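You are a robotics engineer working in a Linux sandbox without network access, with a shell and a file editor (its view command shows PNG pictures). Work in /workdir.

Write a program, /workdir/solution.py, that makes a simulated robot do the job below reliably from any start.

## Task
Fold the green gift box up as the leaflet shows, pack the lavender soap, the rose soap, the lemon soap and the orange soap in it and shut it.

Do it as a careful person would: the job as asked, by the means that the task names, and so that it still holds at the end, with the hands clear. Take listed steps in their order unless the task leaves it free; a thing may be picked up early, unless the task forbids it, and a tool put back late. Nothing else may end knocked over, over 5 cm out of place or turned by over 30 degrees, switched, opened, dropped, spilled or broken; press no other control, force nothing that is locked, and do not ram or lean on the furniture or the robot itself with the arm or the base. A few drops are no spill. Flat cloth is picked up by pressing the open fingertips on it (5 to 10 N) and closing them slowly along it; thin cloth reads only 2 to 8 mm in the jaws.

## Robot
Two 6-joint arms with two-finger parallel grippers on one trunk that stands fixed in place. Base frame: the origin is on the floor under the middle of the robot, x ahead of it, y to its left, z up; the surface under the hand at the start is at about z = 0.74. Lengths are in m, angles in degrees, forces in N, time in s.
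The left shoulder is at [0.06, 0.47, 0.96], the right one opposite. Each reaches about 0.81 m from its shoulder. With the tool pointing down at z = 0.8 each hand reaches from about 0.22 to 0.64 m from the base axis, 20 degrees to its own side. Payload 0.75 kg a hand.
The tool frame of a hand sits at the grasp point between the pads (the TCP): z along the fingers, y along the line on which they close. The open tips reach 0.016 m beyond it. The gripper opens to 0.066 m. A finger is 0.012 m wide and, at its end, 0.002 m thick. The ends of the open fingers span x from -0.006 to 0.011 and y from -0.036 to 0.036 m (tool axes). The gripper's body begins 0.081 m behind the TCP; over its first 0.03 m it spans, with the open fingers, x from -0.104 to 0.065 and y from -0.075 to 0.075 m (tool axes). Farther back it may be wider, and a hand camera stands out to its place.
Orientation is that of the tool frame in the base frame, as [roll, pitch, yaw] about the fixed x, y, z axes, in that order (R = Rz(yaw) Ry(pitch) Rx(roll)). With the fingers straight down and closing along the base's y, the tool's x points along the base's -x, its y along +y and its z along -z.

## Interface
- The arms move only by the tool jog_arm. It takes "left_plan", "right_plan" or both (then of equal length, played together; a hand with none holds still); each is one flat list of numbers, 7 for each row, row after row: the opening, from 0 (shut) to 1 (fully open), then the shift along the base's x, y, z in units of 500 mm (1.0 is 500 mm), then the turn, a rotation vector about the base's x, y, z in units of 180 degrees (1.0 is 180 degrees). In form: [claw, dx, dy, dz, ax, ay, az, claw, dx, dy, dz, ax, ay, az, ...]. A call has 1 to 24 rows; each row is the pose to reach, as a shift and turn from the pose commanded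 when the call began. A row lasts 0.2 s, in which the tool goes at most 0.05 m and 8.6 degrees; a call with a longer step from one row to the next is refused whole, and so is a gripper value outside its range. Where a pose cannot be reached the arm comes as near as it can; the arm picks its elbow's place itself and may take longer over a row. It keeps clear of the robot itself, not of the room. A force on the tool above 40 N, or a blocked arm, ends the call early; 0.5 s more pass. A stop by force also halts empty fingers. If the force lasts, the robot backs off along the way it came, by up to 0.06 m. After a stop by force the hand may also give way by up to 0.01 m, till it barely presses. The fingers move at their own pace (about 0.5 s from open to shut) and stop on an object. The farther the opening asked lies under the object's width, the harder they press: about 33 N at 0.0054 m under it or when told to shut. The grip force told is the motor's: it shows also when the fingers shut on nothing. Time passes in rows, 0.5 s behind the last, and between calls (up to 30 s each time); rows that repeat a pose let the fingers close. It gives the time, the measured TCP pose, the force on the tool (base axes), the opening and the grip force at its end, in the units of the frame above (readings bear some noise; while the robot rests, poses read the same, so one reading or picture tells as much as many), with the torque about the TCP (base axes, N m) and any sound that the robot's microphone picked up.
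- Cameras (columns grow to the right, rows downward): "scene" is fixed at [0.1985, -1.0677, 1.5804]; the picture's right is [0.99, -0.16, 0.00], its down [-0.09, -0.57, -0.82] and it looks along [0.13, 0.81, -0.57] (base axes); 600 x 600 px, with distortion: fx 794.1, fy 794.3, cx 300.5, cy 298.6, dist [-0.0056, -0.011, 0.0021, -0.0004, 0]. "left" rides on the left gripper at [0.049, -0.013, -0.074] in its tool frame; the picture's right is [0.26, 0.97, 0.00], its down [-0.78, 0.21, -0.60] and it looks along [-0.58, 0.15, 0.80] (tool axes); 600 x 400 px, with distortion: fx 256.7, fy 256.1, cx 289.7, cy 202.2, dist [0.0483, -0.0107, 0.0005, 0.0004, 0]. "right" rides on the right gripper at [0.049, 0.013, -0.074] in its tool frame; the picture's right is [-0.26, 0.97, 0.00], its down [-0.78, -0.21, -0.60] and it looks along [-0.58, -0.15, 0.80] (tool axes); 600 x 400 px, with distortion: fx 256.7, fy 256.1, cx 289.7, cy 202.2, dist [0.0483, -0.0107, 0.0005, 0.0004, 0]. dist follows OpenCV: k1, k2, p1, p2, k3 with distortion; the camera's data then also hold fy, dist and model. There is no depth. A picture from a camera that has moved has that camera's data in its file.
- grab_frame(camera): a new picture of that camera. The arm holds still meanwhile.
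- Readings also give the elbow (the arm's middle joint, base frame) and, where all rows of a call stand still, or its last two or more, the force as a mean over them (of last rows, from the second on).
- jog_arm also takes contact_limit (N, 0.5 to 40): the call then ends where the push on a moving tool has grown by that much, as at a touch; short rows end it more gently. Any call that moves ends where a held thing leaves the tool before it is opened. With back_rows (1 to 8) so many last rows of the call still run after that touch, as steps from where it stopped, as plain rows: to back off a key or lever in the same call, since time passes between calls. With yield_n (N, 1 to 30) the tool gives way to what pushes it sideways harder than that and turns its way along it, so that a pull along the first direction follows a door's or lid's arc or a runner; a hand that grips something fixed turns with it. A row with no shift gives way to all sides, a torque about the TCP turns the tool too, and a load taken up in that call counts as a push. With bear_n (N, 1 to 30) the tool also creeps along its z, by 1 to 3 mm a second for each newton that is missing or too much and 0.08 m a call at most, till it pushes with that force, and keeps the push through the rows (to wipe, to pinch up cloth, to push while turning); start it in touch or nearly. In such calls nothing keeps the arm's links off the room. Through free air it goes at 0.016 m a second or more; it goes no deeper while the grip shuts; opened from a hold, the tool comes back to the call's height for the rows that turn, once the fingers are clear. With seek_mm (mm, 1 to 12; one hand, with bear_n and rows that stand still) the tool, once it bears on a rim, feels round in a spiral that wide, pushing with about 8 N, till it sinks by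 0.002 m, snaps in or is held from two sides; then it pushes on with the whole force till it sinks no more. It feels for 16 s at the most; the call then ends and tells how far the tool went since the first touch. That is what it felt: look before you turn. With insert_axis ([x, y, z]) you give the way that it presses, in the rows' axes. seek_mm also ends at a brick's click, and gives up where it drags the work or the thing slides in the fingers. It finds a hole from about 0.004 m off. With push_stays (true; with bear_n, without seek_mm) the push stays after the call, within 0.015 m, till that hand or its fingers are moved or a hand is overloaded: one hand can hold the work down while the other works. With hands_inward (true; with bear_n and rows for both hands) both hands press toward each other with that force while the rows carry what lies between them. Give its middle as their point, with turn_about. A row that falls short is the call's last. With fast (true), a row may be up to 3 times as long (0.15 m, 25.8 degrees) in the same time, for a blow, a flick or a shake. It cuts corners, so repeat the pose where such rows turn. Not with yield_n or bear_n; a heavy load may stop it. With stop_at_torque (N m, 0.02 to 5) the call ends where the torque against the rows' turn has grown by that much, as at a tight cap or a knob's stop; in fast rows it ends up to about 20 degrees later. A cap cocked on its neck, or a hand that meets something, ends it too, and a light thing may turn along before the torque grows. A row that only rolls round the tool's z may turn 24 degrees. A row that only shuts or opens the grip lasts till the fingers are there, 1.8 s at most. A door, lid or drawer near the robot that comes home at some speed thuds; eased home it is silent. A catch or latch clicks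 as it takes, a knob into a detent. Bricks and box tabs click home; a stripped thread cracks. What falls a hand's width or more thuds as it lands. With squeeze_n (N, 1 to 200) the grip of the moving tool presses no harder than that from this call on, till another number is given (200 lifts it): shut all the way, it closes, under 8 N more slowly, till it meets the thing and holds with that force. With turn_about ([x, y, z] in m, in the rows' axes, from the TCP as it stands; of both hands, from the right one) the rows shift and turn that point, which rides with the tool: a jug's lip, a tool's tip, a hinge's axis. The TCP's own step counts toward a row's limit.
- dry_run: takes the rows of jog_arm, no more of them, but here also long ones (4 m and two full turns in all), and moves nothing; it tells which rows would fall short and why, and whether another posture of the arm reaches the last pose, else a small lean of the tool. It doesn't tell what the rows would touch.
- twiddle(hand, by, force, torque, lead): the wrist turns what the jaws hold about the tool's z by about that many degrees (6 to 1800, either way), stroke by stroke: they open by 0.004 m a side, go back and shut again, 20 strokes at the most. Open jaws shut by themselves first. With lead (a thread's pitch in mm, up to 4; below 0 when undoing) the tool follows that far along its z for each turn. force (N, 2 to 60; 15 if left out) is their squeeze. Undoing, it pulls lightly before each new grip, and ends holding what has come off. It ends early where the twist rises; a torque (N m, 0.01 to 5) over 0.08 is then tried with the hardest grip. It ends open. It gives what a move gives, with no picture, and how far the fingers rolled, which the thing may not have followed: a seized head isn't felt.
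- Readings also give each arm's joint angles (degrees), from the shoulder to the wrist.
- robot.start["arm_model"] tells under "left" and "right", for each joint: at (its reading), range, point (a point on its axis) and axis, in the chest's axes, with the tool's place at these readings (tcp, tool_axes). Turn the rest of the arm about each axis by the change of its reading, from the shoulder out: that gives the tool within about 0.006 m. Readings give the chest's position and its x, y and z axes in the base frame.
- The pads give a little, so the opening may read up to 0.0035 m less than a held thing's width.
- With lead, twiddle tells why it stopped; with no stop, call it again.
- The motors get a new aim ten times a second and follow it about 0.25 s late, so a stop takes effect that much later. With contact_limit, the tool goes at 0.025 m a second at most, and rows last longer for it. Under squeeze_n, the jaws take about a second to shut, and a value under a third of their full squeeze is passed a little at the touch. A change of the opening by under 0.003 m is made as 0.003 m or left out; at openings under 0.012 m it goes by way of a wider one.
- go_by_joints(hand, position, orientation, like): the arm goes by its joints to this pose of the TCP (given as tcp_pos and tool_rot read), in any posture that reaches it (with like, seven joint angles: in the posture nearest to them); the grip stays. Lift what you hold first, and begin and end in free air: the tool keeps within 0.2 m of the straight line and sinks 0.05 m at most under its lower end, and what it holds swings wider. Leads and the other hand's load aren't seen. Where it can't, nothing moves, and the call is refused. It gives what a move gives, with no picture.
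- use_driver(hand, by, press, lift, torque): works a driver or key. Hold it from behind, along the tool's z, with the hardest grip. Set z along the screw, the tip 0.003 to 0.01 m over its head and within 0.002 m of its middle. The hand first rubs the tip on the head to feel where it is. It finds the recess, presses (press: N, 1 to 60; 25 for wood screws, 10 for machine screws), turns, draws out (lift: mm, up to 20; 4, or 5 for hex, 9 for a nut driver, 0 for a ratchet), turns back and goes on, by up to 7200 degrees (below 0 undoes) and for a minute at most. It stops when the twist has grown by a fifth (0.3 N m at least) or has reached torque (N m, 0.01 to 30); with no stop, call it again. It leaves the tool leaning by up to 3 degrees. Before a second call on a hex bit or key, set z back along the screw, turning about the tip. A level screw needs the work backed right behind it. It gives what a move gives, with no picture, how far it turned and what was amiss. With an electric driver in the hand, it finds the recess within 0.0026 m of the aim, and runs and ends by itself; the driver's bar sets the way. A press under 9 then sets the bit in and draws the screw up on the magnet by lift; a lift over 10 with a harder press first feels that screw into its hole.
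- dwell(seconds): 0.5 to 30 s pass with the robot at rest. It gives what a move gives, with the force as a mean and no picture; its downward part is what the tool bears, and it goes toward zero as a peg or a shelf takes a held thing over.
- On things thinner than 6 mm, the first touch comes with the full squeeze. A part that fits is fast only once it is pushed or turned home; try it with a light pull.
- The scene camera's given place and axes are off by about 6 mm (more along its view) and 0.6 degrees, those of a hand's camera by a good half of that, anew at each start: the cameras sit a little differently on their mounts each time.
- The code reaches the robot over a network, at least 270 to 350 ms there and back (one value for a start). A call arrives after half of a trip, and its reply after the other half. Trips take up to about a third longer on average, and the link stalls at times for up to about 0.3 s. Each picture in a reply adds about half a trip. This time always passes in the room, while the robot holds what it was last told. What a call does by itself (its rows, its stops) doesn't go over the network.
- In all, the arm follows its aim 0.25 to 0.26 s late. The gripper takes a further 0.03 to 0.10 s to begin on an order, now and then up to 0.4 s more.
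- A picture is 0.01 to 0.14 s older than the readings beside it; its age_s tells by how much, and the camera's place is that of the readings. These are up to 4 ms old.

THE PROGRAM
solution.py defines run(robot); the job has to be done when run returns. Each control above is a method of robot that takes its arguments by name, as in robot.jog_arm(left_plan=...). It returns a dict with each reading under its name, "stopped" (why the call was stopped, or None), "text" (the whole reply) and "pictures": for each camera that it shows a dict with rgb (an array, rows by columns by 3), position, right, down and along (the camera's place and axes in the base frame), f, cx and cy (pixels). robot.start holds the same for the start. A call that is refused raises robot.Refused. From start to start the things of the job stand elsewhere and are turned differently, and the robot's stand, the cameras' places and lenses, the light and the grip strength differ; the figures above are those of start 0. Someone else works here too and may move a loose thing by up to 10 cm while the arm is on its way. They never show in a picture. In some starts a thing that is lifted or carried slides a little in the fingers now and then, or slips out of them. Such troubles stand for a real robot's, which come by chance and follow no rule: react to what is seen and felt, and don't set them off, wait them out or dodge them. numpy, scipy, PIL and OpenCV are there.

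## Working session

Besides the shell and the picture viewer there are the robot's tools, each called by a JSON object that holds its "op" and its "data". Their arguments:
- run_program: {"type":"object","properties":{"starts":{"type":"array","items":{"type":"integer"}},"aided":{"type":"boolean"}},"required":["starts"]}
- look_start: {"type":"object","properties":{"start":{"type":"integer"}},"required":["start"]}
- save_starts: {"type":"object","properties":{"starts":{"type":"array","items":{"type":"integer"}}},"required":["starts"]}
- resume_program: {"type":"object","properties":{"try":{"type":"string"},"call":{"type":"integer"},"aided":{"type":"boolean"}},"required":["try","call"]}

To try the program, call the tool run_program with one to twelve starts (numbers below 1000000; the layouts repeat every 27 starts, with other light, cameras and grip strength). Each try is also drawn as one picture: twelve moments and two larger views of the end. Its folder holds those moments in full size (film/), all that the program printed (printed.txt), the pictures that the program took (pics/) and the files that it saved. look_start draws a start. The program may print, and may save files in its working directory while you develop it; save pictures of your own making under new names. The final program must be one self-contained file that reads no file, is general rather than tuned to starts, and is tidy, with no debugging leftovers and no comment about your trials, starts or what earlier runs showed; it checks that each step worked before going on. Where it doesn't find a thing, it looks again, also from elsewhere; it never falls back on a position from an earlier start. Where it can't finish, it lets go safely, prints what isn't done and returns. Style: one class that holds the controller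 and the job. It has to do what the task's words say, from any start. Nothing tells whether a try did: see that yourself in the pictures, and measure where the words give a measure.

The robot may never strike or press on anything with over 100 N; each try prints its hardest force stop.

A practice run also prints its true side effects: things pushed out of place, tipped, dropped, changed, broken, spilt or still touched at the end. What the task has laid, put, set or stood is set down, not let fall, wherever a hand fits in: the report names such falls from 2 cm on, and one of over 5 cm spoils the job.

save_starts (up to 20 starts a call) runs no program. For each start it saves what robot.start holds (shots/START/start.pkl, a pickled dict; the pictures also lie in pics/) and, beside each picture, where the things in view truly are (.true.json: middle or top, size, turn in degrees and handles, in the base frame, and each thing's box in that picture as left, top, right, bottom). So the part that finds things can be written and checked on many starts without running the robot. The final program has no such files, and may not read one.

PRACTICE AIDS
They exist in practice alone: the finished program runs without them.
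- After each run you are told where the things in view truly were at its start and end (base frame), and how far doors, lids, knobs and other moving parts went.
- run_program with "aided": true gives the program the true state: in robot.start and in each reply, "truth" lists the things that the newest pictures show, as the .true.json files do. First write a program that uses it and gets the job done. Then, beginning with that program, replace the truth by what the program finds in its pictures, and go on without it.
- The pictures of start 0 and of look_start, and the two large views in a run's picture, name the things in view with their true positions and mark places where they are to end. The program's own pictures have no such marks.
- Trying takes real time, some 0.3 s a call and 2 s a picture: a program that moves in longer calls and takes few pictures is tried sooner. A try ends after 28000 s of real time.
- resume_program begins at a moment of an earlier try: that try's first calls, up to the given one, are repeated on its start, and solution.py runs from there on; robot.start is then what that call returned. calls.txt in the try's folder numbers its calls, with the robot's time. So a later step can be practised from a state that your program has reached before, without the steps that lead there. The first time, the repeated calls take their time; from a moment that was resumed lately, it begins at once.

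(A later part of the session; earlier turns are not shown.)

```bash
cd /workdir; cat dev/motion.py dev/geo.py
```

```text
import re

import cv2
import numpy as np
from scipy import ndimage
from scipy.linalg import block_diag
from scipy.spatial import cKDTree
from scipy.spatial.transform import Rotation

HANDS = ("left", "right")
JOINTS = [0, 1, 3, 4, 5, 6]
TABLE = 740.0
OPEN = 66.0
STIFFNESS = np.array([3, 2.8, 6.5, 1.0, 0.9, 0.2])
DOWN = np.diag([-1.0, 1.0, -1.0])


def rot(vector):
    """Rotation matrix of a rotation vector in radians."""
    return cv2.Rodrigues(np.asarray(vector, float))[0]


def log(matrix):
    """Rotation vector, in radians, of a rotation matrix."""
    return Rotation.from_matrix(matrix).as_rotvec()


def yawed(degrees):
    return rot([0, 0, np.radians(degrees)])


class Stopped(RuntimeError):
    pass


class Motion:
    def __init__(self, robot):
        self.robot = robot
        self.reading = robot.start
        self.chain, self.aim, self.bias, self.push = {}, {}, {}, {}
        self.opening, self.goal, self.force, self.strain = {}, {}, {}, {}
        for hand in HANDS:
            model = robot.start["arm_model"][hand]
            chest = np.array([0, 0, 960.0])
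            axes = np.array(model["axis"])[JOINTS]
            self.chain[hand] = dict(
                zero=np.radians(np.array(model["at"])[JOINTS]),
                points=np.array(model["point"])[JOINTS] * 1000 + chest,
                axes=axes / np.linalg.norm(axes, axis=1)[:, None],
                tcp=np.array(model["tcp"]) * 1000 + chest,
                frame=rot(log(np.array(model["tool_axes"]).T)),
                limits=np.radians(np.array(model["range"])[JOINTS]))
            self.bias[hand] = np.zeros(6)
            self.force[hand], self.strain[hand] = np.zeros(3), np.zeros(6)
            self.aim[hand] = self.joints(hand)
            self.goal[hand] = self.joints(hand)
            self.push[hand] = np.zeros(6)
            self.opening[hand] = robot.start[hand + "_width"] * 1000
        self.state, self.doubt, self.angles = np.zeros(len(SPREAD)), np.diag(SPREAD ** 2), {}
        self.locked = set()

    @property
    def box(self):
        return self.state[BOX]

    def offset(self, hand):
        return np.radians(self.state[OFFSET[hand]])

    # ---- kinematics
    def forward(self, hand, q):
        """TCP, tool axes and Jacobian of an arm at the joint angles q."""
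        chain = self.chain[hand]
        frame, shift, axes, points = np.eye(3), np.zeros(3), [], []
        for axis, point, angle in zip(chain["axes"], chain["points"], q - chain["zero"]):
            axes.append(frame @ axis)
            points.append(frame @ point + shift)
            turn = rot(axis * angle)
            shift = shift + frame @ (point - turn @ point)
            frame = frame @ turn
        tcp = frame @ chain["tcp"] + shift
        axes = np.array(axes)
        return tcp, frame @ chain["frame"], np.vstack([np.cross(axes, tcp - points).T, axes.T])

    def inverse(self, hand, tcp, frame, q):
        """Joint angles near q that give a pose, or None."""
        limits = self.chain[hand]["limits"]
        weight = np.array([1, 1, 1, 200, 200, 200.0])
        for _ in range(40):
            at, axes, jacobian = self.forward(hand, q)
            error = np.r_[tcp - at, log(frame @ axes.T)] * weight
            if np.abs(error).max() < 0.01:
                return q
            jacobian = jacobian * weight[:, None]
            step = np.linalg.solve(jacobian.T @ jacobian + np.eye(6), jacobian.T @ error)
            q = np.clip(q + step * min(1, 0.3 / np.abs(step).max()), *limits.T)
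        return None

    def joints(self, hand):
        return np.radians(np.array(self.reading[hand + "_joint angles"])[JOINTS])

    def tool(self, hand):
        """Where a hand truly is: TCP and axes."""
        return self.forward(hand, self.joints(hand) + self.offset(hand))[:2]

    def target(self, hand):
        return self.forward(hand, self.goal[hand] + self.offset(hand))[:2]

    def trace(self, hand, way, pace):
        """Joint readings and openings, row by row, along straight legs through the given poses."""
        q, opening, rows = self.goal[hand] + self.offset(hand), self.opening[hand], []
        tcp, frame, _ = self.forward(hand, q)
        for to, axes, width in way:
            turn = log(axes @ frame.T)
            count = int(np.ceil(max(np.linalg.norm(to - tcp) / pace, np.degrees(np.linalg.norm(turn)) / min(6, pace / 3), 1e-3)))
            for k in np.arange(1, count + 1) / count:
                q = self.inverse(hand, tcp + k * (to - tcp), rot(k * turn) @ frame, q)
                if q is None:
                    raise RuntimeError(f"the {hand} hand does not reach {to.round()}")
                rows.append((q - self.offset(hand), opening + k * (width - opening)))
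            tcp, frame, opening = to, axes, width
        return rows

    def move(self, ways, pace=22.0, free=True, forces={}, **options):
        """Takes the hands through poses, while what their fingertips push with changes to the given forces."""
        plans = {hand: [(self.goal[hand], self.opening[hand])] for hand in forces}
        plans.update({hand: self.trace(hand, way, pace) for hand, way in ways.items()})
        change = {hand: forces.get(hand, self.force[hand]) - self.force[hand] for hand in plans}
        count = max(max(len(plans[hand]), int(np.linalg.norm(change[hand]) / 4) + 1) for hand in plans)
        steps = []
        last = {hand: (self.aim[hand], self.opening[hand]) for hand in plans}
        for k in range(count):
            step = {hand: self.lead(hand, *rows[min(k, len(rows) - 1)], self.force[hand] + change[hand] / count)
                    for hand, rows in plans.items()}
            parts = 1
            for hand in plans:
                (a, axes, _), (b, turned, _) = self.forward(hand, last[hand][0]), self.forward(hand, step[hand][0])
                parts = max(parts, np.linalg.norm(b - a) / 45, np.degrees(np.linalg.norm(log(turned @ axes.T))) / 7.5)
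            parts = int(np.ceil(parts))
            for share in np.arange(1, parts + 1) / parts:
                steps.append({hand: [a + share * (b - a) for a, b in zip(last[hand], step[hand])] for hand in plans})
            last = step
        try:
            for first in range(0, len(steps), 24):
                self.play(steps[first:first + 24], options)
        except Stopped:
            for hand in plans:
                self.goal[hand], self.push[hand] = self.joints(hand), np.zeros(6)
            raise
        for hand in plans:
            if (free is True or free == hand) and not self.force[hand].any():
                self.learn(hand)

    def lead(self, hand, goal, opening, force):
        """The aim that takes the soft joints to a goal against the arm's weight, their friction and a force."""
        _, axes, jacobian = self.forward(hand, goal)
        lever = (np.cross(jacobian[3:].T, 130 * axes[:, 2])[:, 2] - jacobian[2]) / 1000
        torque = (jacobian[:3].T + np.cross(jacobian[3:].T, 16 * axes[:, 2])) @ force / 1000
        sag = np.array([0, -0.2, 0.35, -0.03, 0.03, 0]) + lever * [0, 3.4, 0, 6.3, 4, 0]
        band = np.array([0.18, 0.33 + 1.9 * abs(lever[1] - torque[1] / 25), 0.45, 0.17, 0.26, 0.17])
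        band *= 1 + 0.02 * np.linalg.norm(force)
        strain = torque / STIFFNESS
        step = np.degrees(goal - self.goal[hand]) + strain - self.strain[hand]
        self.push[hand] = np.clip(self.push[hand] + step / 0.15, -1, 1)
        self.goal[hand], self.opening[hand], self.force[hand], self.strain[hand] = goal, opening, force, strain
        return goal - self.bias[hand] + np.radians(strain - sag + band * self.push[hand]), opening

    def anchor(self, hand, tcp, frame):
        """Goes to a pose by the joints; the commanded pose is exactly known from then on."""
        angles = Rotation.from_matrix(frame).as_euler("xyz", degrees=True)
        self.reading = self.robot.go_by_joints(hand=hand, position=(tcp / 1000).tolist(), orientation=angles.tolist())
        self.aim[hand] = self.inverse(hand, tcp, frame, self.joints(hand))
        self.goal[hand], self.push[hand] = self.joints(hand), np.zeros(6)

    def play(self, steps, options):
        arguments = {}
        for hand in steps[0]:
            tcp, frame, _ = self.forward(hand, self.aim[hand])
            flat = []
            for step in steps:
                self.aim[hand], opening = step[hand]
                to, axes, _ = self.forward(hand, self.aim[hand])
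                flat += [min(max(opening / OPEN, 0), 1), *((to - tcp) / 500), *(log(axes @ frame.T) / np.pi)]
            arguments[hand + "_plan"] = [float(v) for v in flat]
        self.reading = self.robot.jog_arm(**arguments, **options)
        why = self.reading["stopped"]
        if not why and "short" not in self.reading["text"]:
            return
        print("STOP", (why or "")[:150], [l[:200] for l in self.reading["text"].split("\n") if "short" in l])
        row = int(re.search(r"row (\d+)", why).group(1)) if why and re.search(r"row \d+", why) else len(steps)
        for hand in steps[0]:
            self.aim[hand] = self.joints(hand) if not why or hand in why else steps[row - 1][hand][0]
        self.adrift = True
        raise Stopped(why or "a row fell short")

    def learn(self, hand):
        self.bias[hand] += 0.2 * (self.joints(hand) - self.goal[hand]) * (np.abs(self.push[hand]) == 1)


def mirrored(half):
    return half + [(-u, v) for u, v in half[::-1]]


def make_panels():
    """The blank, in mm about the middle of its base: parent, hinge point, way out from it, outline."""
    panels = {
        "base": (None, None, None, mirrored([(86.5, -76.5), (86.5, 76.5)])),
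        "front wall": ("base", (0, -76.5), (0, -1), mirrored([(86.5, -124.75), (86.5, -76.5)])),
        "wall top": ("front wall", (0, -124.75), (0, -1), mirrored([(84, -131.5), (84.3, -124.75)])),
        "inner wall": ("wall top", (0, -131.5), (0, -1), mirrored([(81.2, -178), (84, -131.5)])),
        "back wall": ("base", (0, 76.5), (0, 1), mirrored([(86, 76.5), (86, 124.75)])),
        "lid": ("back wall", (0, 124.75), (0, 1), mirrored([(82.5, 124.75), (82, 267.7)])),
        "lid flap": ("lid", (0, 267.7), (0, 1), mirrored([(76.5, 267.7), (65.2, 307.4)]))}
    for name, sign in (("left", -1), ("right", 1)):
        for part, parent, hinge, way, outline in (
                ("side", "base", (86.5, 0), (1, 0), [(86.5, -73.2), (135, -73.2), (135, 73.2), (86.5, 73.2)]),
                ("front ear", name + " side", (111, -73.2), (0, -1),
                 [(89.5, -73.2), (89.5, -133.4), (123.2, -133.5), (133.2, -113.2), (133, -73.2)]),
                ("back ear", name + " side", (111, 73.2), (0, 1),
                 [(89.5, 73.2), (132.7, 73.2), (132.8, 109.1), (122.6, 129.2), (89.5, 129.3)]),
                ("tab", "inner wall", (47, -178), (0, -1), [(29, -178), (32, -181), (62, -181), (65, -178)]),
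                ("lid wing", "lid", (82, 205), (1, 0),
                 [(82, 131.9), (90.3, 133.6), (100.9, 141.1), (112.5, 157.3), (121.8, 175.5), (121.6, 245.8), (82, 260.9)])):
            hinge, way, *outline = [(sign * u, v) for u, v in [hinge, way] + outline[::sign]]
            panels[f"{name} {part}"] = (parent, hinge, way, outline)
    return panels


PANELS = make_panels()


def folded(angles):
    """Turn and shift of each panel's middle plane in the box's frame, for the given crease angles."""
    places = {"base": (np.eye(3), np.array([0, 0, 1.5]))}
    for name, (parent, hinge, way, _) in PANELS.items():
        if parent:
            frame, shift = places[parent]
            turn = rot(np.array([way[1], -way[0], 0]) * np.radians(angles.get(name, 0)))
            pivot = np.array([*hinge, 0])
            places[name] = (frame @ turn, shift + frame @ (pivot - turn @ pivot))
    return places


def make_slabs():
    """For each panel: the planes that bound it, points along its edges with their directions, and the same for the
    middles of its cut faces."""
    slabs = {}
    for name, (*_, outline) in PANELS.items():
        corners = np.c_[outline, np.zeros(len(outline))]
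        sides = np.roll(corners, -1, 0) - corners
        lengths = np.linalg.norm(sides, axis=1)
        normals = np.cross(sides / lengths[:, None], [0, 0, 1])
        normals *= np.sign(np.sum(normals * (corners - corners.mean(0)), 1))[:, None]
        planes = np.vstack([np.c_[normals, np.sum(normals * corners, 1)], [0, 0, 1, 1.5], [0, 0, -1, 1.5]])
        rim = [(*(corner + side * share + [0, 0, face]), *(side / length))
               for corner, side, length in zip(corners, sides, lengths) for face in (-1.5, 1.5)
               for share in (np.arange(int(length / 3) + 1) + 0.5) / (int(length / 3) + 1)]
        rim = np.array(rim)
        cuts = rim[rim[:, 2] > 0] * [1, 1, 0, 1, 1, 1]
        for other, (parent, hinge, way, _) in PANELS.items():
            if parent and name in (other, parent):
                cuts = cuts[np.abs((cuts[:, :2] - hinge) @ way) > 0.1]
        slabs[name] = planes, rim, cuts
    return slabs


SLABS = make_slabs()
```

```bash
cd /workdir; cat dev/job.py
```

```text
YAW = 8.0
SHOULDER = {"left": np.array([60, 470.0]), "right": np.array([60, -470.0])}
OTHER = {"left": "right", "right": "left"}


def sin(degrees):
    return np.sin(np.radians(degrees))


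def cos(degrees):
    return np.cos(np.radians(degrees))


class Job(Motion, Sight):
    def world(self, points, box=None):
        x, y, yaw = self.box if box is None else box
        return np.asarray(points, float) @ yawed(yaw).T + [x, y, TABLE]

    def local(self, points):
        return (np.asarray(points, float) - [*self.box[:2], TABLE]) @ yawed(self.box[2])

    def place(self, point, heading, side=0, back=0, opening=0, finger=0):
        """The pose that puts the end of a finger on a point."""
        frame = yawed(heading) @ DOWN @ rot([np.radians(side), 0, 0]) @ rot([0, -np.radians(back), 0])
        rise = np.array([0, 0, 4.5 * abs(sin(back))])
        return point + rise - frame @ [3.5, finger * opening / 2, 16], frame, opening

    def pose(self, point, heading, *lean, **grip):
        return self.place(self.world(point), self.box[2] + heading, *lean, **grip)

    def natural(self, hand, point, least=10):
        """A pose for the shut fingertips that leans toward the hand's shoulder as far as the reach asks."""
        way = point[:2] - SHOULDER[hand]
        back = np.degrees(np.arcsin(np.clip((np.linalg.norm(way) - 565) / 216, sin(least), 0.7)))
        return self.place(point, np.degrees(np.arctan2(way[1], way[0])), 0, back)

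    def tip(self, hand, finger=0):
        tcp, frame = self.tool(hand)
        return tcp + frame @ [3.5, finger * self.reading[hand + "_width"] * 500, 16]

    def raised(self, pose, height):
        tcp, frame, opening = pose
        return np.array([*tcp[:2], max(tcp[2], TABLE + height)]), frame, opening

    def above(self, hand, pose, height=110):
        """The way up from where a hand is and over to above a pose."""
        return [self.raised((*self.target(hand), self.opening[hand]), height), self.raised(pose, height)]

    def rest(self, *hands):
        spots = {"left": ([300, 230, TABLE + 150], -40), "right": ([300, -250, TABLE + 150], 40)}
        self.move({hand: self.above(hand, self.place(np.array(spots[hand][0]), spots[hand][1], opening=OPEN), 120) for hand in hands}, pace=40)

    def wait(self, seconds):
        self.reading = self.robot.dwell(seconds=seconds)

    def press(self, poses, force):
        """Sets fingertips down on the card and presses on it."""
        self.move({hand: self.above(hand, pose) + [self.shifted(pose, 25)] for hand, pose in poses.items()}, pace=30)
        self.move({hand: [pose] for hand, pose in poses.items()}, pace=7, free=False)
        self.bear(force, *poses)
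        for hand in poses:
            self.touch(hand, 3)

    def shifted(self, pose, height):
        return (pose[0] + [0, 0, height], *pose[1:])

    def bear(self, force, *hands):
        self.move({}, forces={hand: np.array([0, 0, -force]) for hand in hands}, free=False)

    def touch(self, hand, height):
        """Takes in that the lowest corner of a hand's fingers rests on a surface."""
        half, frame = self.reading[hand + "_width"] * 500, self.tool(hand)[1]
        corners = np.array([(x, sign * (half + 2), 16) for x in (-1, 8) for sign in (1, -1)])
        self.feel(hand, corners[np.argmin(corners @ frame[2])], TABLE + height)

    def release(self, *hands):
        poses = {hand: (*self.tool(hand), self.opening[hand]) for hand in hands}
        self.move({hand: [pose] for hand, pose in poses.items()}, forces=dict.fromkeys(hands, np.zeros(3)), free=False)
        self.move({hand: [self.shifted(pose, by) for by in (3, 12, 40)] for hand, pose in poses.items()}, pace=10, free=False)

    def slide(self, goal, spots):
        """Slides the box to a pose under both hands' fingertips."""
        start = self.box.copy()
        self.press({hand: self.natural(hand, self.world(spot)) for hand, spot in spots.items()}, 8)
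        self.note("pressed", "left")
        count = int(np.abs((goal - start) * [1, 1, 3]).max() / 12) + 1
        boxes = [start + (goal - start) * k / count for k in range(1, count + 1)]
        self.move({hand: [self.natural(hand, self.world(spot, box)) for box in boxes] for hand, spot in spots.items()}, free=False)
        self.note("slid", "left")
        self.box[:] = goal
        self.release(*spots)

    def hold(self, hand, spot, lean, force=20):
        """Pins the box under a hand's shut fingertips."""
        self.press({hand: self.pose((*spot, 3), *lean)}, force)

    def draw(self, hand, shift):
        """Draws the box along under the fingertips that pin it."""
        force, start, (tcp, frame) = self.force[hand], self.tip(hand)[:2], self.target(hand)
        pull = np.array([*(3 * shift / np.linalg.norm(shift)), -10])
        self.move({hand: [(tcp + [*shift, 0], frame, 0)]}, pace=8, free=False, forces={hand: pull})
        self.move({}, free=False, forces={hand: force})
        self.box[:2] += self.tip(hand)[:2] - start

    def spot(self, name, point):
        """Where a point of the blank is now, in the box's frame."""
        frame, shift = folded(self.angles)[name]
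        return frame @ [*point, 0] + shift

    def beside(self, name, hand, heading, back, shift=0):
        """For work at a crease: poses of the outer fingertip by its distance out from the crease, its height and its
        lean away from it; and where that fingertip is in the same terms."""
        hinge, way = (np.array(vector, float) for vector in PANELS[name][1:3])
        hinge, outer = hinge + shift * way, np.sign(way @ [-sin(heading), cos(heading)])

        def pose(out, z, lean, opening=OPEN, finger=1):
            return self.pose((*(hinge + out * way), z), heading, outer * lean, back, opening=opening, finger=finger * outer)

        def where(finger=1):
            tip = self.local(self.tip(hand, finger * outer))
            return np.array([(tip[:2] - hinge) @ way, tip[2] - 4.5 * abs(sin(back))])
        return pose, where

    def pry(self, name, width, lifter, pose, where, force, height):
        """Drags the free edge of a flat panel up by friction, so far that its crease keeps it off the table."""
        holder, up = OTHER[lifter], np.array([0, 0, 1.0])
        for _ in range(4):
            self.move({lifter: self.above(lifter, pose(width + 10, 50, 6), 50) + [pose(width + 10, 50, 6)]}, pace=30)
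            self.look([lifter])
            out = yawed(self.box[2]) @ [*PANELS[name][2], 0]
            self.move({lifter: [pose(width + 8, 8, 6)]}, pace=12, free=lifter)
            self.move({lifter: [pose(width + 5, 0, 6), pose(width, 0, 6)]}, pace=4, free=False, forces={lifter: -2 * up})
            self.move({}, free=False, forces={lifter: -3 * up - force * out, holder: -20 * up + 0.5 * force * out})
            self.note("preload", lifter, where)
            edge, top = where(), 0
            if abs(edge[0] - width) < 12:
                self.box[:2] += (edge[0] + 3 - width) * out[:2]
                for z in np.arange(1, 14) * height / 5:
                    angle = np.degrees(np.arcsin(min(z, top + height / 4) / width))
                    along, across = cos(angle) * out + sin(angle) * up, cos(angle) * up - sin(angle) * out
                    self.move({lifter: [pose(width * cos(angle) - 3, z, 6 + angle / 4)]}, pace=4, free=False, forces={lifter: 90 / width * across - force * along})
                    self.note(round(z), lifter, where)
                    tip = where() - [0, min(edge[1], 2)]
                    if np.linalg.norm(tip) < 0.85 * width - 3:
                        break
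                    top = tip[1]
                    if top > height:
                        break
            clear = max(where()[1], top) + 6
            self.move({lifter: [pose(width + 12, clear, 14)]}, pace=10, free=False, forces={lifter: 0 * up, holder: -20 * up})
            if top > 0.82 * height:
                return
        raise RuntimeError(f"the {name} does not come off the table")

    def fold_up(self, name, width, lifter, heading, back, holder_lean, most, first=None, then=None, seconds=20):
        """Lifts a panel off the table and folds it over while the other hand pins its neighbour."""
        hinge, way = (np.array(vector, float) for vector in PANELS[name][1:3])
        (pose, where), holder = self.beside(name, lifter, heading, back), OTHER[lifter]
        self.hold(holder, hinge - 103 * way, holder_lean)
        if first is not None:
            self.draw(holder, first - self.box[:2])
        self.pry(name, width, lifter, pose, where, 16, 0.4 * width)
        self.move({lifter: [pose(width + 9, 8, 14), pose(width + 6, -2, 14), pose(width - 11, -2, 16)]}, pace=6, free=False)
        self.note("under", lifter, where)
        low = [(width - 22, 3), (width - 30, 9), (width - 38, 14), (3, 0.42 * width), (-6, 0.46 * width)]
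        self.move({lifter: [pose(out, z, lean) for (out, z), lean in zip(low, (17, 20, 23, 26, 29))]}, pace=6, free=False,
                  forces={holder: yawed(self.box[2]) @ [*(4 * way), -20]})
        self.note("up", lifter, where)
        radius = 0.62 * width
        arc = [pose(radius * cos(angle), 1.5 + radius * sin(angle), min(36, angle / 4), max(45, 100 - angle / 3)) for angle in np.linspace(120, most, 4)]
        self.move({lifter: arc}, pace=6, free=False, forces={holder: np.array([0, 0, -18.0])})
        self.note("arc", lifter, where)
        self.wait(seconds)
        self.note("held", lifter, where)
        self.move({lifter: arc[-2::-1] + [pose(0, radius + 5, 26), pose(22, width - 5, 20), pose(25, width + 30, 14)]}, pace=10, free=False)
        self.look([lifter], [{name: angle} for angle in (85, 45, 10)])
        if then is not None:
            self.draw(holder, then - self.box[:2])
        self.release(holder)

    def fold_front(self):
        """Raises the front wall, and rolls the wall top and the inner wall over the ears until the tabs are home."""
        (pose, where), creases = self.beside("front wall", "right", 0, 0), ["front wall", "wall top", "inner wall"]
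        self.hold("left", (-5, 35), (0, 38, 0))
        self.pry("inner wall", 70, "right", *self.beside("inner wall", "right", 0, 0, -23.5), 14, 43)
        self.move({"right": [pose(116, 25, 48), pose(114, 8, 48), pose(110, -1, 48)]}, pace=12, free=False)
        for out, z, lean in ((85, -1, 49), (72, 0, 50), (58, 0, 50), (42, 2, 50), (37, 13, 48), (32, 22, 45), (25, 30, 40), (13, 37, 30), (0, 39, 22), (-10, 40, 20)):
            self.move({"right": [pose(out, z, lean)]}, pace=8, free=False)
            self.note((out, z), "right", where)
        self.move({"right": [pose(20, 45, 30), pose(55, 55, 30), pose(75, 80, 30), pose(80, 110, 35), pose(80, 95, 35, 55, -1)]}, pace=14, free=False)
        rise = [pose(80, 50, 35, 55, -1)] + [pose(84 * cos(angle), 84 * sin(angle), 35, 55, -1) for angle in (50, 65, 80)]

        def roll(turn):
            lean, ahead = np.interp(turn, (90, 135, 180), (35, 22, 0)), 4 * min(turn / 90, 1)
            out = -6.75 * sin(turn / 2) - 35 * sin(turn) + 1.5 * cos(turn)
            z = 49.75 + 6.75 * cos(turn / 2) + 35 * cos(turn) + 1.5 * sin(turn)
            gap = 55 if turn < 100 else (np.interp(turn, (140, 180), (10, 2)) - out) / cos(lean)
            return pose(out - ahead, z - ahead * sin(turn) * 2, lean, gap, -1)
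        self.move({"right": rise + [roll(turn) for turn in (5, 30, 55, 75)]}, pace=8, free=False)
        self.note("creased", "right", lambda: where(-1))
        self.wait(5)
        self.move({"right": [roll(turn) for turn in (55, 30)] + [pose(20, 90, 35, 55, -1), pose(70, 90, 35, 55, -1)]}, pace=12, free=False)
        self.note("off", "right", lambda: where(-1))
        self.release("left")
        self.angles.update({"front wall": 52, "wall top": 28, "inner wall": 5})
        frame = self.pose((0, 0, 0), -90, 0, 58)[1]
        def astride(z, opening):
            return self.world((0, 73.2, z)) - frame @ [19, 0, -34], frame, opening
        self.move({"left": self.above("left", astride(80, OPEN), 110) + [astride(80, OPEN)]}, pace=25, free="left")
        self.look(["left"], moved=4)
        self.move({"left": [astride(52, OPEN)]}, pace=6, free=False)
        self.note("on ears", "left")
        self.bear(12, "left")
        self.note("bear", "left")
        self.move({"left": [astride(48, 48)]}, pace=6, free=False)
        self.note("closed", "left")
        self.snap("scene", "left")
        self.move({"right": [pose(70, 55, 35, 55, -1)] + rise[1:]}, pace=8, free=False)
        self.move({"right": [roll(turn) for turn in (5, 30, 55, 75, 95, 115, 130)]}, pace=8, free=False)
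        self.note("rolled", "right", lambda: where(-1))
        self.move({"right": [pose(-36, 14, 20, 46, -1), pose(-28, 7, 15, 34, -1)]}, pace=6, free=False)
        self.note("low", "right", lambda: where(-1))

    def seat_tabs(self):
        pose, where = self.beside("front wall", "right", 0, 10)
        def go(*poses, down=0, **options):
            try:
                self.move({"right": list(poses)}, pace=6, free=False, forces={"right": np.array([0, 0, -down])}, **options)
            except Stopped:
                pass
            self.note((round(self.reading["right_width"] * 1000, 1), self.reading["right_gripper_force"]), "right", lambda: where(-1))
        go(pose(-28, 6, 0, 36, -1), pose(-28, 6, -15, 42, -1))
        go(pose(-9, 11, -15, 0, 0))
        go(pose(-4, 13, 0, 0, 0))
        go(pose(-4, 14, 0, 0, 0), down=4, squeeze_n=11)
        go(pose(-4, 4, 0, 0, 0), down=13)
        go(pose(-4, 8, 0, 30, 0), pose(-4, 80, 0, 30, 0), squeeze_n=200)
        self.release("left")
        self.rest(*HANDS)
        self.angles.update(dict.fromkeys(["front wall", "wall top", "inner wall", "left side", "right side", "left front ear", "right front ear"], 90))
        self.locked = {name for name in self.angles if self.angles[name] == 90}
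        self.look(HANDS)
        frame = self.pose((0, 0, 0), 90, 0, 60)[1]
        down = self.world((0, -71, 52)) - frame @ [13, 0, -8], frame, 0
        self.move({"right": self.above("right", down) + [self.shifted(down, 20)]}, pace=25)
        self.move({"right": [down]}, pace=6, free=False)
        self.bear(14, "right")
        self.note("pressed", "right")
        self.release("right")
        self.rest(*HANDS)

    def at(self, name, point, into, opening, finger=0, **angles):
        """The pose that puts a fingertip on a point of a panel, with the fingers along a direction in it, one on each face."""
        frame, shift = folded({**self.angles, **angles})[name]
        across = np.array([0, 0, -1.0])
        axes = yawed(self.box[2]) @ frame @ np.c_[np.cross(across, into), across, into]
        return self.world(frame @ point + shift) - axes @ [3.5, finger * opening / 2, 16], axes, opening

    def raise_back(self):
        pose, where = self.beside("back wall", "left", 0, 0)
        self.hold("right", (0, -12), (0, -18, 0))
        width, up, out = 231, np.array([0, 0, 1.0]), yawed(self.box[2])[:, 1]
        self.move({"left": self.above("left", pose(width + 10, 50, 6), 50) + [pose(width + 10, 50, 6)]}, pace=30, free="left")
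        self.look(["left"])
        self.move({"left": [pose(width + 8, 8, 6)]}, pace=12, free="left")
        self.move({"left": [pose(width + 5, 0, 6), pose(width, 0, 6)]}, pace=4, free=False, forces={"left": -2 * up})
        self.move({}, free=False, forces={"left": -2 * up - 6 * out})
        self.note("preload", "left", where)
        for angle, radius, lean, force in ((2, 230, 8, 6), (5, 229, 16, 6), (9, 227, 30, 5), (14, 222, 45, 2), (20, 208, 50, 0), (35, 205, 45, 0), (55, 205, 25, 0), (80, 205, 0, 0), (106, 203, -20, 0)):
            way = cos(angle) * out + sin(angle) * up
            self.move({"left": [pose(radius * cos(angle), radius * sin(angle), lean)]}, pace=5 if angle < 25 else 14, free=False, forces={"left": -force * way})
            self.note(angle, "left", where)
        self.wait(15)
        self.snap()
        self.move({"left": [pose(205 * cos(angle), 205 * sin(angle), 80 - angle) for angle in (85, 65, 45)] + [pose(270 * cos(47), 270 * sin(47), 35)]}, pace=14, free=False)
        self.note("back", "left", where)
        self.look(HANDS, [{"back wall": angle, "lid": 5, "left back ear": 88, "right back ear": 88} for angle in (55, 30, 5)], moved=4)

    def fold_wing(self, side):
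        name, sign = side + " lid wing", 1 if side == "right" else -1

        def grip(angle, opening, back=0):
            into = np.array([-sign * sin(25), -cos(25), 0])
            return self.at(name, [sign * 108, 234, 0] - back * into, into, opening, **{name: angle})

        def squeeze(angle, margin, back=0):
            into = np.array([-sign * sin(15), -cos(15), 0])
            point = np.array([sign * (82 + 27 * cos(angle) + 6 * sin(angle)), 232, 27 * sin(angle) - 1.5 * cos(angle)])
            return self.at("lid", point - back * into, into, point[2] + 1.5 + margin, -1)
        self.move({"left": [grip(0, 45, 100), grip(0, 45, 50)]}, pace=25, free="left")
        self.look(["left"], moved=2)
        self.move({"left": [grip(0, 45, 40), grip(0, 45), grip(0, 0)]}, pace=10, free=False)
        self.note(("grip", round(self.reading["left_width"] * 1000, 1)), "left")
        for angles in ((20, 40), (60, 80), (100, 120)):
            self.move({"left": [grip(angle, 0) for angle in angles]}, pace=15, free=False)
            self.note((angles, round(self.reading["left_width"] * 1000, 1)), "left")
        self.wait(5)
        self.snap()
        self.move({"left": [grip(95, 0), grip(70, 0), grip(65, 20), grip(65, 20, 50), grip(30, 45, 70), squeeze(30, 35, 55)]}, pace=15, free=False)
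        self.note("out", "left")
        self.move({"left": [squeeze(30, 35)]}, pace=12, free=False)
        for angle, margin in ((60, 22), (85, 12), (110, 4), (135, 0), (150, 0), (162, 0)):
            self.move({"left": [squeeze(angle, margin)]}, pace=8, free=False)
            self.note((angle, round(self.reading["left_width"] * 1000, 1)), "left")
        self.wait(5)
        self.move({"left": [squeeze(135, 0), squeeze(110, 8), squeeze(70, 20), squeeze(60, 20, 50), squeeze(60, 20, 100)]}, pace=12, free=False)
        self.note("off", "left")
        self.angles[name] = 95

    def fold_flap(self):
        into, rest = np.array([0, -1.0, 0]), self.angles["back wall"]

        def grip(angle, opening, back=0):
            return self.at("lid flap", [0, 283 + back, 0], into, opening, **{"lid flap": angle, "back wall": np.interp(angle, (60, 115), (rest, 20))})

        def squeeze(angle, margin, back=0):
            point = np.array([0, 267.7 + 27 * cos(angle) + 1.5 * sin(angle) + back, 27 * sin(angle) - 1.5 * cos(angle)])
            return self.at("lid", point, into, point[2] + 1.5 + margin, -1)
        self.move({"left": [grip(0, 45, 80), grip(0, 45, 55)]}, pace=25, free="left")
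        self.look(["left"], moved=2)
        self.move({"left": [grip(0, 45, 40), grip(0, 45), grip(0, 0)]}, pace=10, free=False)
        self.note(("grip", round(self.reading["left_width"] * 1000, 1)), "left")
        for angles in ((20, 40), (60, 80), (100, 115)):
            self.move({"left": [grip(angle, 0) for angle in angles]}, pace=15, free=False)
            self.note((angles, round(self.reading["left_width"] * 1000, 1)), "left")
        self.wait(10)
        self.snap()
        self.move({"left": [grip(90, 0), grip(65, 0), grip(62, 25), grip(62, 25, 50), squeeze(70, 25, 45)]}, pace=15, free=False)
        self.note("out", "left")
        self.look(["left"], [{"lid flap": 62}], moved=2)
        self.move({"left": [squeeze(70, 25, 20)]}, pace=10, free=False)
        for angle, margin in ((70, 20), (90, 12), (110, 4), (135, 0), (150, 0), (165, 0)):
            self.move({"left": [squeeze(angle, margin)]}, pace=8, free=False)
            self.note((angle, round(self.reading["left_width"] * 1000, 1)), "left")
        self.wait(10)
        self.move({"left": [squeeze(135, 0), squeeze(110, 8), squeeze(80, 20), squeeze(80, 20, 50)]}, pace=12, free=False)
        self.note("off", "left")
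        self.look(HANDS, [{"lid flap": 100}], moved=2)

    def fold_ears(self, end):
        """Turns the two front or back ears in, pushing low down so that the sides stay upright."""
        hand, way, radius, most = ("right", -1, 46, 135) if end == "front" else ("left", 1, 43, 140)
        holder = OTHER[hand]
        self.hold(holder, (0, -100 * way), (0, -25 * way, 0), force=15)
        for side, sign in (("right", 1), ("left", -1)):
            def push(angle, z=None):
                share = np.clip(angle / 150, 0, 1)
                point = (sign * (89 - radius * sin(angle)), way * (73.2 + radius * cos(angle)), z or np.interp(angle, (75, 150), (15, 9)))
                return self.pose(point, -90 * way, sign * way * (8 - 23 * share), 18 + 8 * share, opening=OPEN - 56 * share, finger=sign * way)
            self.move({hand: self.above(hand, push(-35, 80), 90)}, pace=30, free=hand)
            self.look([hand], moved=4)
            self.move({hand: [push(-35, 60), push(-35)]}, pace=15, free=hand)
            self.move({hand: [push(angle) for angle in np.linspace(-15, most, 12)]}, pace=8, free=False)
            self.note("in", hand)
            self.wait(10)
            self.move({hand: [push(angle) for angle in (120, 100, 80, 55)] + [push(50, 80)]}, pace=10, free=False)
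            self.note("back", hand)
            self.angles[f"{side} {end} ear"] = 85
            if end == "back":
                nudge = [self.pose((sign * u, 55, z), -90, sign * 12, 18, opening=OPEN, finger=sign) for u, z in ((112, 80), (112, 32), (83, 32), (105, 32), (105, 80))]
                self.move({hand: nudge}, pace=15, free=False)
                self.note("nudged", hand)
        self.release(holder)
        self.look([hand], moved=4)

    def stages(self):
        def begin():
            for hand in HANDS:
                self.anchor(hand, self.forward(hand, self.joints(hand))[0] + [0, 20 * (hand == "left"), 20], DOWN)
            self.rest(*HANDS)
            self.look(HANDS)
            goal = np.array([355, 30, YAW])
            for _ in range(3):
                self.slide(goal, {"left": (0, 170, 3), "right": (0, -150, 3)})
                self.rest(*HANDS)
                self.look(HANDS, moved=15)
                if (np.abs(self.box - goal) < [10, 10, 3]).all():
                    break
        def far():
            self.fold_up("right side", 48.5, "left", -90, 22, (-12, -19, 21), 168)
            self.rest(*HANDS)
        def near():
            self.fold_up("left side", 48.5, "right", 90, 20, (42, 0, -21), 168, (405, 20), (390, 10))
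            self.rest(*HANDS)
        def ears():
            if self.box[0] > 405:
                self.hold("left", (0, 0), (0, 0, 0))
                self.draw("left", (390, 10) - self.box[:2])
                self.release("left")
                self.rest(*HANDS)
                self.look(HANDS)
            self.fold_ears("front")
            self.rest(*HANDS)
            self.fold_ears("back")
            self.rest(*HANDS)
        def front():
            self.fold_front()
        def seat():
            self.seat_tabs()
        def back():
            self.raise_back()
        def wings():
            self.fold_wing("right")
            self.fold_wing("left")
        def flap():
            self.fold_flap()
        return [begin, far, near, ears, front, seat, back, wings, flap]
```

```bash
cd /workdir; cat dev/see.py dev/aid.py dev/fake.py
```

```text
BOX = slice(0, 3)
OFFSET = {"left": slice(3, 9), "right": slice(9, 15)}
MOUNT = {"left": slice(15, 21), "right": slice(21, 27), "scene": slice(27, 33)}
SPREAD = np.r_[30, 30, 10, [1, 1, 1, 2.5, 2.5, 1.5] * 2, [2.5, 2.5, 2.5, 0.3, 0.3, 0.3] * 2, 5, 5, 8, 0.5, 0.5, 0.5]


class Sight:
    def digest(self, camera, picture):
        """A picture with what is needed of it: colours against the table's, and the card's outline."""
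        image = cv2.GaussianBlur(picture["rgb"].astype(np.float32), (0, 0), 0.8)
        logs = np.log(image + 8)
        light = image.min(2)
        bright = light > np.percentile(light, 85)
        tint = logs - logs[..., 1:2]
        tint -= np.median(tint[bright], 0)
        green = (tint[..., 0] < -0.3) & (tint[..., 2] < -0.1)
        green = ndimage.binary_opening(green, np.ones((3, 3)))
        bare = (np.abs(tint).max(2) < 0.13) & (light > 0.4 * np.median(light[bright]))
        red = image[..., 0]
        slope = np.dstack([cv2.Sobel(red, cv2.CV_32F, 1, 0), cv2.Sobel(red, cv2.CV_32F, 0, 1)]) / 8
        steep = np.linalg.norm(slope, axis=2)
        y, x = np.nonzero(ndimage.binary_dilation(green, iterations=4) & (steep > 4))
        at, normal = np.c_[x, y], slope[y, x] / steep[y, x, None]

        def beside(field, distance):
            return ndimage.map_coordinates(field.astype(np.float32), (at + distance * normal).T[::-1], order=1)

        before, peak, after = beside(steep, -1), steep[y, x], beside(steep, 1)
        keep = (peak > before) & (peak >= after) & (beside(bare, 4) > 0.6) & (beside(green, -4) > 0.6)
        at = (at + normal * (0.5 * (before - after) / (before - 2 * peak + after - 1e-6))[:, None])[keep]
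        step = len(at) // 500 + 1
        view = dict(camera=camera, picture=picture, tint=tint, light=light, green=green, bare=bare)
        view["edges"] = self.rays(view, at[::step])[:, :2] * picture["f"]
        view["normals"] = normal[keep][::step]
        brown = (tint[..., 0] - 1.7 * tint[..., 2] > 0.4) & (tint[..., 0] > -0.2) & (image[..., 0] > 0.15 * np.median(light[bright]))
        brown &= ~ndimage.maximum_filter(ndimage.minimum_filter(brown, 11), 19) & ndimage.maximum_filter(green, 11)
        at = np.argwhere(brown)[:, ::-1]
        view["cuts"] = self.rays(view, at[::len(at) // 300 + 1])[:, :2] * picture["f"]
        view["place"] = np.array(picture["position"]) * 1000
        view["axes"] = rot(log(np.c_[picture["right"], picture["down"], picture["along"]]))
        view["joints"] = self.joints(camera) if camera in HANDS else None
        return view

    def rays(self, view, pixels):
        picture = view["picture"]
        lens = np.array([[picture["f"], 0, picture["cx"]], [0, picture["fy"], picture["cy"]], [0, 0, 1]])
        if not len(pixels):
            return np.zeros((0, 3))
        flat = cv2.undistortPoints(np.asarray(pixels, float)[:, None], lens, np.array(picture["dist"], float))[:, 0]
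        return np.c_[flat, np.ones(len(flat))]

    def camera(self, view, state):
        """Where the camera of a view truly was, and its axes."""
        mount = state[MOUNT[view["camera"]]]
        place, axes = view["place"] + view["axes"] @ mount[:3], view["axes"] @ rot(np.radians(mount[3:]))
        if view["joints"] is not None:
            tcp, frame, _ = self.forward(view["camera"], view["joints"])
            true_tcp, true_frame, _ = self.forward(view["camera"], view["joints"] + np.radians(state[OFFSET[view["camera"]]]))
            turn = true_frame @ frame.T
            place, axes = true_tcp + turn @ (place - tcp), turn @ axes
        return place, axes

    def seen_from(self, view, state, angles):
        """Each panel's turn and shift in the camera's frame."""
        place, axes = self.camera(view, state)
        turn, shift = axes.T @ yawed(state[2]), axes.T @ ([*state[:2], TABLE] - place)
        return {name: (turn @ frame, turn @ origin + shift) for name, (frame, origin) in folded(angles).items()}

    def depths(self, panels, rays):
        """How far ahead each of a camera's rays meets the first panel."""
        first = np.full(len(rays), np.inf)
        for name, (frame, shift) in panels.items():
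            planes = SLABS[name][0]
            normals = planes[:, :3] @ frame.T
            rate = normals @ rays.T
            depth = (planes[:, 3] + normals @ shift)[:, None] / (rate + 1e-12)
            enter, leave = np.where(rate < 0, depth, 0).max(0), np.where(rate < 0, np.inf, depth).min(0)
            first = np.minimum(first, np.where(enter < leave, enter, np.inf))
        return first

    def covered(self, panels, rays):
        return self.depths(panels, rays) < np.inf

    def lines(self, view, panels, kind):
        """The panels' outline (kind 1) or cut faces (kind 2) as a camera would see them: owner, point, pixel, normal."""
        focus = view["picture"]["f"]
        owners = np.concatenate([np.full(len(SLABS[name][kind]), k) for k, name in enumerate(panels)])
        rim = np.vstack([SLABS[name][kind] for name in panels])
        points, ways = self.moved(panels, owners, rim[:, :3]), self.moved(panels, owners, rim[:, :3] + rim[:, 3:])
        keep = points[:, 2] > 0.45 * np.linalg.norm(points, axis=1)
        owners, rim, points, rays, ways = owners[keep], rim[keep], points[keep], (points / points[:, 2:])[keep], (ways / ways[:, 2:])[keep]
        normals = np.cross(ways - rays, [0, 0, 1])
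        normals /= np.linalg.norm(normals, axis=1)[:, None] + 1e-12
        if kind == 1:
            ahead, behind = (self.covered(panels, rays + normals * sign * 0.25 / focus) for sign in (1, -1))
            normals[ahead] *= -1
            keep = ahead != behind
        else:
            keep = self.depths(panels, rays) > points[:, 2] - 2
        return owners[keep], rim[keep, :3], rays[keep, :2] * focus, normals[keep, :2]

    def matches(self, view, panels, scale):
        """Pairs the edges and cut faces in a picture with the nearest ones of the panels."""
        found = []
        for kind, seen, facing, worth in ((1, view["edges"], view["normals"], 1), (2, view["cuts"], 0 * view["cuts"], 0.4)):
            owners, points, pixels, normals = self.lines(view, panels, kind)
            if len(pixels) and len(seen):
                stretch = (15 + 2 * scale) * (kind == 1)
                apart, nearest = cKDTree(np.c_[pixels, stretch * normals]).query(np.c_[seen, stretch * facing])
                found.append((seen, owners[nearest], points[nearest], normals[nearest],
                              worth * (apart < 10 + 3 * scale), np.full(len(seen), scale + 2.0 * (kind == 2))))
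        return [np.concatenate(part) for part in zip(*found)]

    def moved(self, panels, owners, points):
        frames, shifts = (np.array(part)[owners] for part in zip(*panels.values()))
        return np.einsum("nij,nj->ni", frames, points) + shifts

    def fit(self, views, loose, scales=(25, 12, 6, 3, 1.5, 1, 1)):
        """Fits the box's place, the arms' and cameras' errors and the loose creases to the outlines seen."""
        size = len(self.state)
        prior = np.r_[self.state, [self.angles.get(name, 0) for name in loose]]
        trust = block_diag(np.linalg.inv(self.doubt), np.diag([spread ** -2.0 for spread in loose.values()]).reshape(len(loose), len(loose)))

        def panels(view, values):
            return self.seen_from(view, values, {**self.angles, **dict(zip(loose, values[size:]))})

        values = prior.copy()
        for scale in np.repeat(scales, 2):
            known, pull, agreed = trust.copy(), trust @ (prior - values), 0
            for view in views:
                matches = self.matches(view, panels(view, values), scale)
                if not matches:
                    continue
                seen, owners, points, normals, worth, width = matches

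                def miss(trial):
                    at = self.moved(panels(view, trial), owners, points)
                    return np.sum((seen - at[:, :2] / at[:, 2:] * view["picture"]["f"]) * normals, 1)

                error, slopes = miss(values), np.zeros((len(seen), len(values)))
                indices = np.arange(len(values))
                for k in np.r_[indices[BOX], indices[MOUNT[view["camera"]]], indices[OFFSET.get(view["camera"], slice(0))], indices[size:]]:
                    slopes[:, k] = (error - miss(values + 0.02 * (indices == k))) / 0.02
                weight = worth / (1 + (error / width) ** 2) ** 2 / (12 * min(scale, 3) ** 2)
                known += slopes.T @ (slopes * weight[:, None])
                pull += slopes.T @ (error * weight)
                agreed += np.sum((np.abs(error) < 1.5 * width) & (worth > 0))
            values += np.linalg.solve(known, pull)
        doubt = np.linalg.inv(known)
        return values[:size], doubt[:size, :size], dict(zip(loose, values[size:])), agreed

    def feel(self, hand, point, height):
        """Takes in that a point of a hand, given in its tool frame, is at a known height."""
        tcp, frame, jacobian = self.forward(hand, self.joints(hand) + np.radians(self.state[OFFSET[hand]]))
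        slope = np.zeros(len(self.state))
        slope[OFFSET[hand]] = np.radians(jacobian[2] + np.cross(jacobian[3:].T, frame @ point)[:, 2])
        gain = self.doubt @ slope / (slope @ self.doubt @ slope + 0.5 ** 2)
        miss = height - (tcp + frame @ point)[2]
        self.state = self.state + gain * miss
        self.doubt = self.doubt - np.outer(gain, slope @ self.doubt)
        return miss

    def misfit(self, views, state, angles):
        """The share of the card's pixels that a state and crease angles do not explain."""
        wrong = total = 1
        for view in views:
            y, x = np.nonzero((view["green"] | view["bare"])[::5, ::5])
            green = view["green"][y * 5, x * 5]
            covered = self.covered(self.seen_from(view, state, angles), self.rays(view, np.c_[x, y] * 5))
            wrong, total = wrong + np.sum(green != covered), total + np.sum(green | covered)
        return wrong / total

    def grab(self, camera):
        return self.digest(camera, self.robot.grab_frame(camera=camera)["pictures"][camera])

    def look(self, cameras, guesses=({},), spread=12, moved=8):
        """Finds the box anew, and the creases named in the guesses, starting from each guess in turn."""
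        views = [self.grab(camera) for camera in cameras]
        self.doubt[BOX, BOX] += np.diag([moved, moved, moved / 4]) ** 2
        self.doubt[3:15, 3:15] += np.eye(12) * 0.05 ** 2
        before, results = self.angles, []
        for guess in guesses:
            self.angles = {**before, **guess}
            loose = {name: 6 for name, angle in before.items() if angle > 3 and name not in self.locked}
            state, doubt, angles, agreed = self.fit(views, {**loose, **dict.fromkeys(guess, spread)})
            results.append((self.misfit(views, state, {**before, **angles}), state, doubt, {**before, **angles}, agreed))
        self.wrong, self.state, self.doubt, self.angles, self.agreed = min(results, key=lambda result: result[0])
import json,builtins,pickle,glob,os
def print(*a): builtins.print(*a,file=open('log.txt','a')) if not os.environ.get('FAKE') else builtins.print(*a)
np.set_printoptions(precision=0,suppress=True,linewidth=200)
OFFS={7:{'left':[.3,1.1,-1.3,-2.8,2.2,-.5],'right':[.2,-.2,.5,.8,-1.2,-1.2]},0:{'left':[1,-1.5,1.1,-1,-2.3,.7],'right':[2.2,.8,-.3,-4.8,-1.3,-1.7]}}
def short(n): return ''.join(w[0] for w in n.split())
def vec(v): return ','.join('%d'%round(x) for x in v)
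class Aid(Job):
    def truth(s):
        T={t['name'][15:]:t for t in s.reading['truth'] if 'gift' in t['name']}
        ang=dict(getattr(s,'tang',{})); ang.update({k:t['now'] for k,t in T.items() if 'now' in t}); s.tang=ang
        F=folded(ang); A=[];B=[]
        if len(T)<4: return s.box,ang,None
        for k,t in T.items():
            if 'pivot' in t and k in('front wall','back wall','left side','right side','lid','lid flap','inner wall'):
                R,sh=F[k]; A.append((R@[*PANELS[k][1],0]+sh)[:2]); B.append(np.array(t['pivot'][:2])*1000)
        if '' in T: A.append([0,0]); B.append(np.array(T['']['centre'][:2])*1000)
        A=np.array(A)@[1,1j]; B=np.array(B)@[1,1j]; r=np.sum((B-B.mean())*np.conj(A-A.mean())); r/=abs(r); c=B.mean()-r*A.mean()
        return np.array([c.real,c.imag,np.degrees(np.angle(r))]),ang,T.get('',{}).get('tilt')
    def look(s,cams,guesses=({},),**k):
        pre=(s.state.copy(),s.doubt.copy(),dict(s.angles),set(s.locked)); s.pics=[]
        Job.look(s,cams,guesses,**k)
        box,ang,tilt=s.truth(); s.kept=getattr(s,'kept',0)+1
        pickle.dump(dict(cams=cams,pics=s.pics,guesses=guesses,k=k,pre=pre,read={k:v for k,v in s.reading.items() if k not in('pictures','text')},truth=(box,ang,tilt)),open('v%03d.pkl'%s.kept,'wb')); s.pics=[]
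        print('LOOK',s.kept,vec(s.box),'err',vec(s.box-box),'n',s.agreed,'wrong %.2f'%s.wrong,' '.join(f'{short(k)}={s.angles.get(k,0):.0f}/{ang.get(k,0):.0f}' for k in PANELS if k not in s.locked and max(abs(s.angles.get(k,0)),abs(ang.get(k,0)))>3),'tilt %s'%tilt if tilt else '')
    def digest(s,cam,pic):
        s.pics=getattr(s,'pics',[])[-3:]+[pic]; return Job.digest(s,cam,pic)
    def angs(s,a): return ' '.join(f'{short(k)}={v:.0f}' for k,v in a.items() if abs(v)>1)
    def note(s,tag,h,finger=0):
        if os.environ.get('FAKE'): return
        box,ang,tilt=s.truth(); old=getattr(s,'noted',{}); ch={k:v for k,v in ang.items() if abs(v-old.get(k,0))>.9}; s.noted={**old,**ch}
        g,Rg=s.target(h); p,R=s.tool(h); o=[h[0].upper(),vec(finger()) if finger else vec((s.tip(h)-[*box[:2],TABLE])@yawed(box[2])),'lag',vec((p-g)@yawed(box[2]))]
        if s.force[OTHER[h]].any(): o+=['H',vec((s.tip(OTHER[h])-[*box[:2],TABLE])@yawed(box[2]))]
        F=[np.linalg.norm(s.reading[k+'_wrist_force']) for k in HANDS]
        if max(F)>33: o+=['F',vec(F)]
        print('  ',tag,*o,'dbox',vec(np.r_[(box[:2]-s.box[:2])@yawed(box[2])[:2,:2],box[2]-s.box[2]]),' '.join(f'{short(k)}={v:.0f}' for k,v in ch.items()),'tilt %s'%tilt if tilt else '')
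    def snap(s,*cams):
        for c in cams or ('scene',): s.robot.grab_frame(camera=c)
class Ear:
    def __init__(s,r): s.r=r; s.start=r.start; s.Refused=r.Refused
    def __getattr__(s,n):
        def f(**k):
            r=getattr(s.r,n)(**k)
            odd={k:v for k,v in r.items() if not k.startswith(('left','right','chest','time','truth','text','pictures','stopped','taken','stops'))}
            if odd: print('      HEARD',n,str(odd)[:200])
            return r
        return f
def run(robot):
    robot=Ear(robot)
    if robot.start['time_s']>0:
        f=max(glob.glob('/workdir/runs/*/st_%.1f.pkl'%robot.start['time_s'])); s=Aid.__new__(Aid); s.__dict__=pickle.load(open(f,'rb')); s.robot=robot; s.reading=robot.start; s.locked=getattr(s,'locked',set())
    else:
        s=Aid(robot); s.stage=0
        s.state[BOX]=s.truth()[0]
    for f in s.stages()[s.stage:LAST]:
        print('==',f.__name__)
        try: f()
        except Exception:
            import traceback; print(traceback.format_exc()[-700:]); break
        s.stage+=1; s.snap(); s.reading=robot.dwell(seconds=.5)
        print('== saved',s.stage,'t',s.reading['time_s'])
        pickle.dump({k:v for k,v in s.__dict__.items() if k not in('robot','reading')},open('st_%.1f.pkl'%s.reading['time_s'],'wb'))
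import os,sys,types; os.environ['FAKE']='1'
for f in ('motion','geo','see','check','job','aid'): exec(open(f'dev/{f}.py').read())
class Fake(Aid):
    def joints(s,h): return s.goal[h] if h in s.goal else Motion.joints(s,h)
    def learn(s,h): pass
    def wait(s,t): pass
    def snap(s,*a): pass
    def anchor(s,h,p,R): s.goal[h]=s.aim[h]=s.inverse(h,p,R,s.joints(h))
    def play(s,steps,o):
        for h in steps[0]: s.aim[h]=steps[-1][h][0]; s.reading[h+'_width']=steps[-1][h][1]/1000
    def look(s,h,g=({},),**k): s.angles.update(g[0]); s.flush('look')
    def touch(s,*a): pass
    def flush(s,tag):
        if s.worst: print('  ',tag,{k:v for k,v in s.worst.items() if v[0]<(25 if k=='hh' else 15)})
        s.worst={}
    def move(s,ways,pace=22,free=True,**o):
        rows={h:s.trace(h,w,pace) for h,w in ways.items()}; n=max(map(len,rows.values()),default=1)
        fr=sys._getframe(1)
        for k in sorted(set(range(0,n,2))|{n-1}):
            st={h:rows[h][min(k,len(rows[h])-1)] if h in rows else (s.goal[h],s.opening[h]) for h in HANDS}
            for key,v in clear(s,{h:(*s.forward(h,q)[:2],w) for h,(q,w) in st.items()},s.angles,{h:q for h,(q,w) in st.items()}).items():
                if v<s.worst.get(key,[999])[0]: s.worst[key]=(round(v),fr.f_lineno)
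        for h in rows:
            for q,w in rows[h]:
                m=np.degrees(np.minimum(q-s.chain[h]['limits'][:,0],s.chain[h]['limits'][:,1]-q))
                if m.min()<s.worst.get(h[0]+'lim',[999])[0]: s.worst[h[0]+'lim']=(round(m.min()),int(m.argmin()),fr.f_lineno)
        Motion.move(s,ways,pace,free,**o)
AFTER={'far':{'right side':83},'near':{'left side':83},'ears':{f'{a} {b} ear':83 for a in HANDS for b in('front','back')},'front':{'front wall':90,'wall top':90,'inner wall':90},}
s=Fake(types.SimpleNamespace(start=pickle.load(open('shots/7/start.pkl','rb')))); s.box[:]=np.array([328,10,-23.]); s.angles={}; s.worst={}
first=sys.argv[1] if len(sys.argv)>1 else None; real=clear
for f in s.stages():
    if first==f.__name__: first=None
    clear=real if first is None else (lambda *a:{})
    if first is None: print('==',f.__name__)
    f(); s.flush('end'); s.angles.update(AFTER.get(f.__name__,{}))
```

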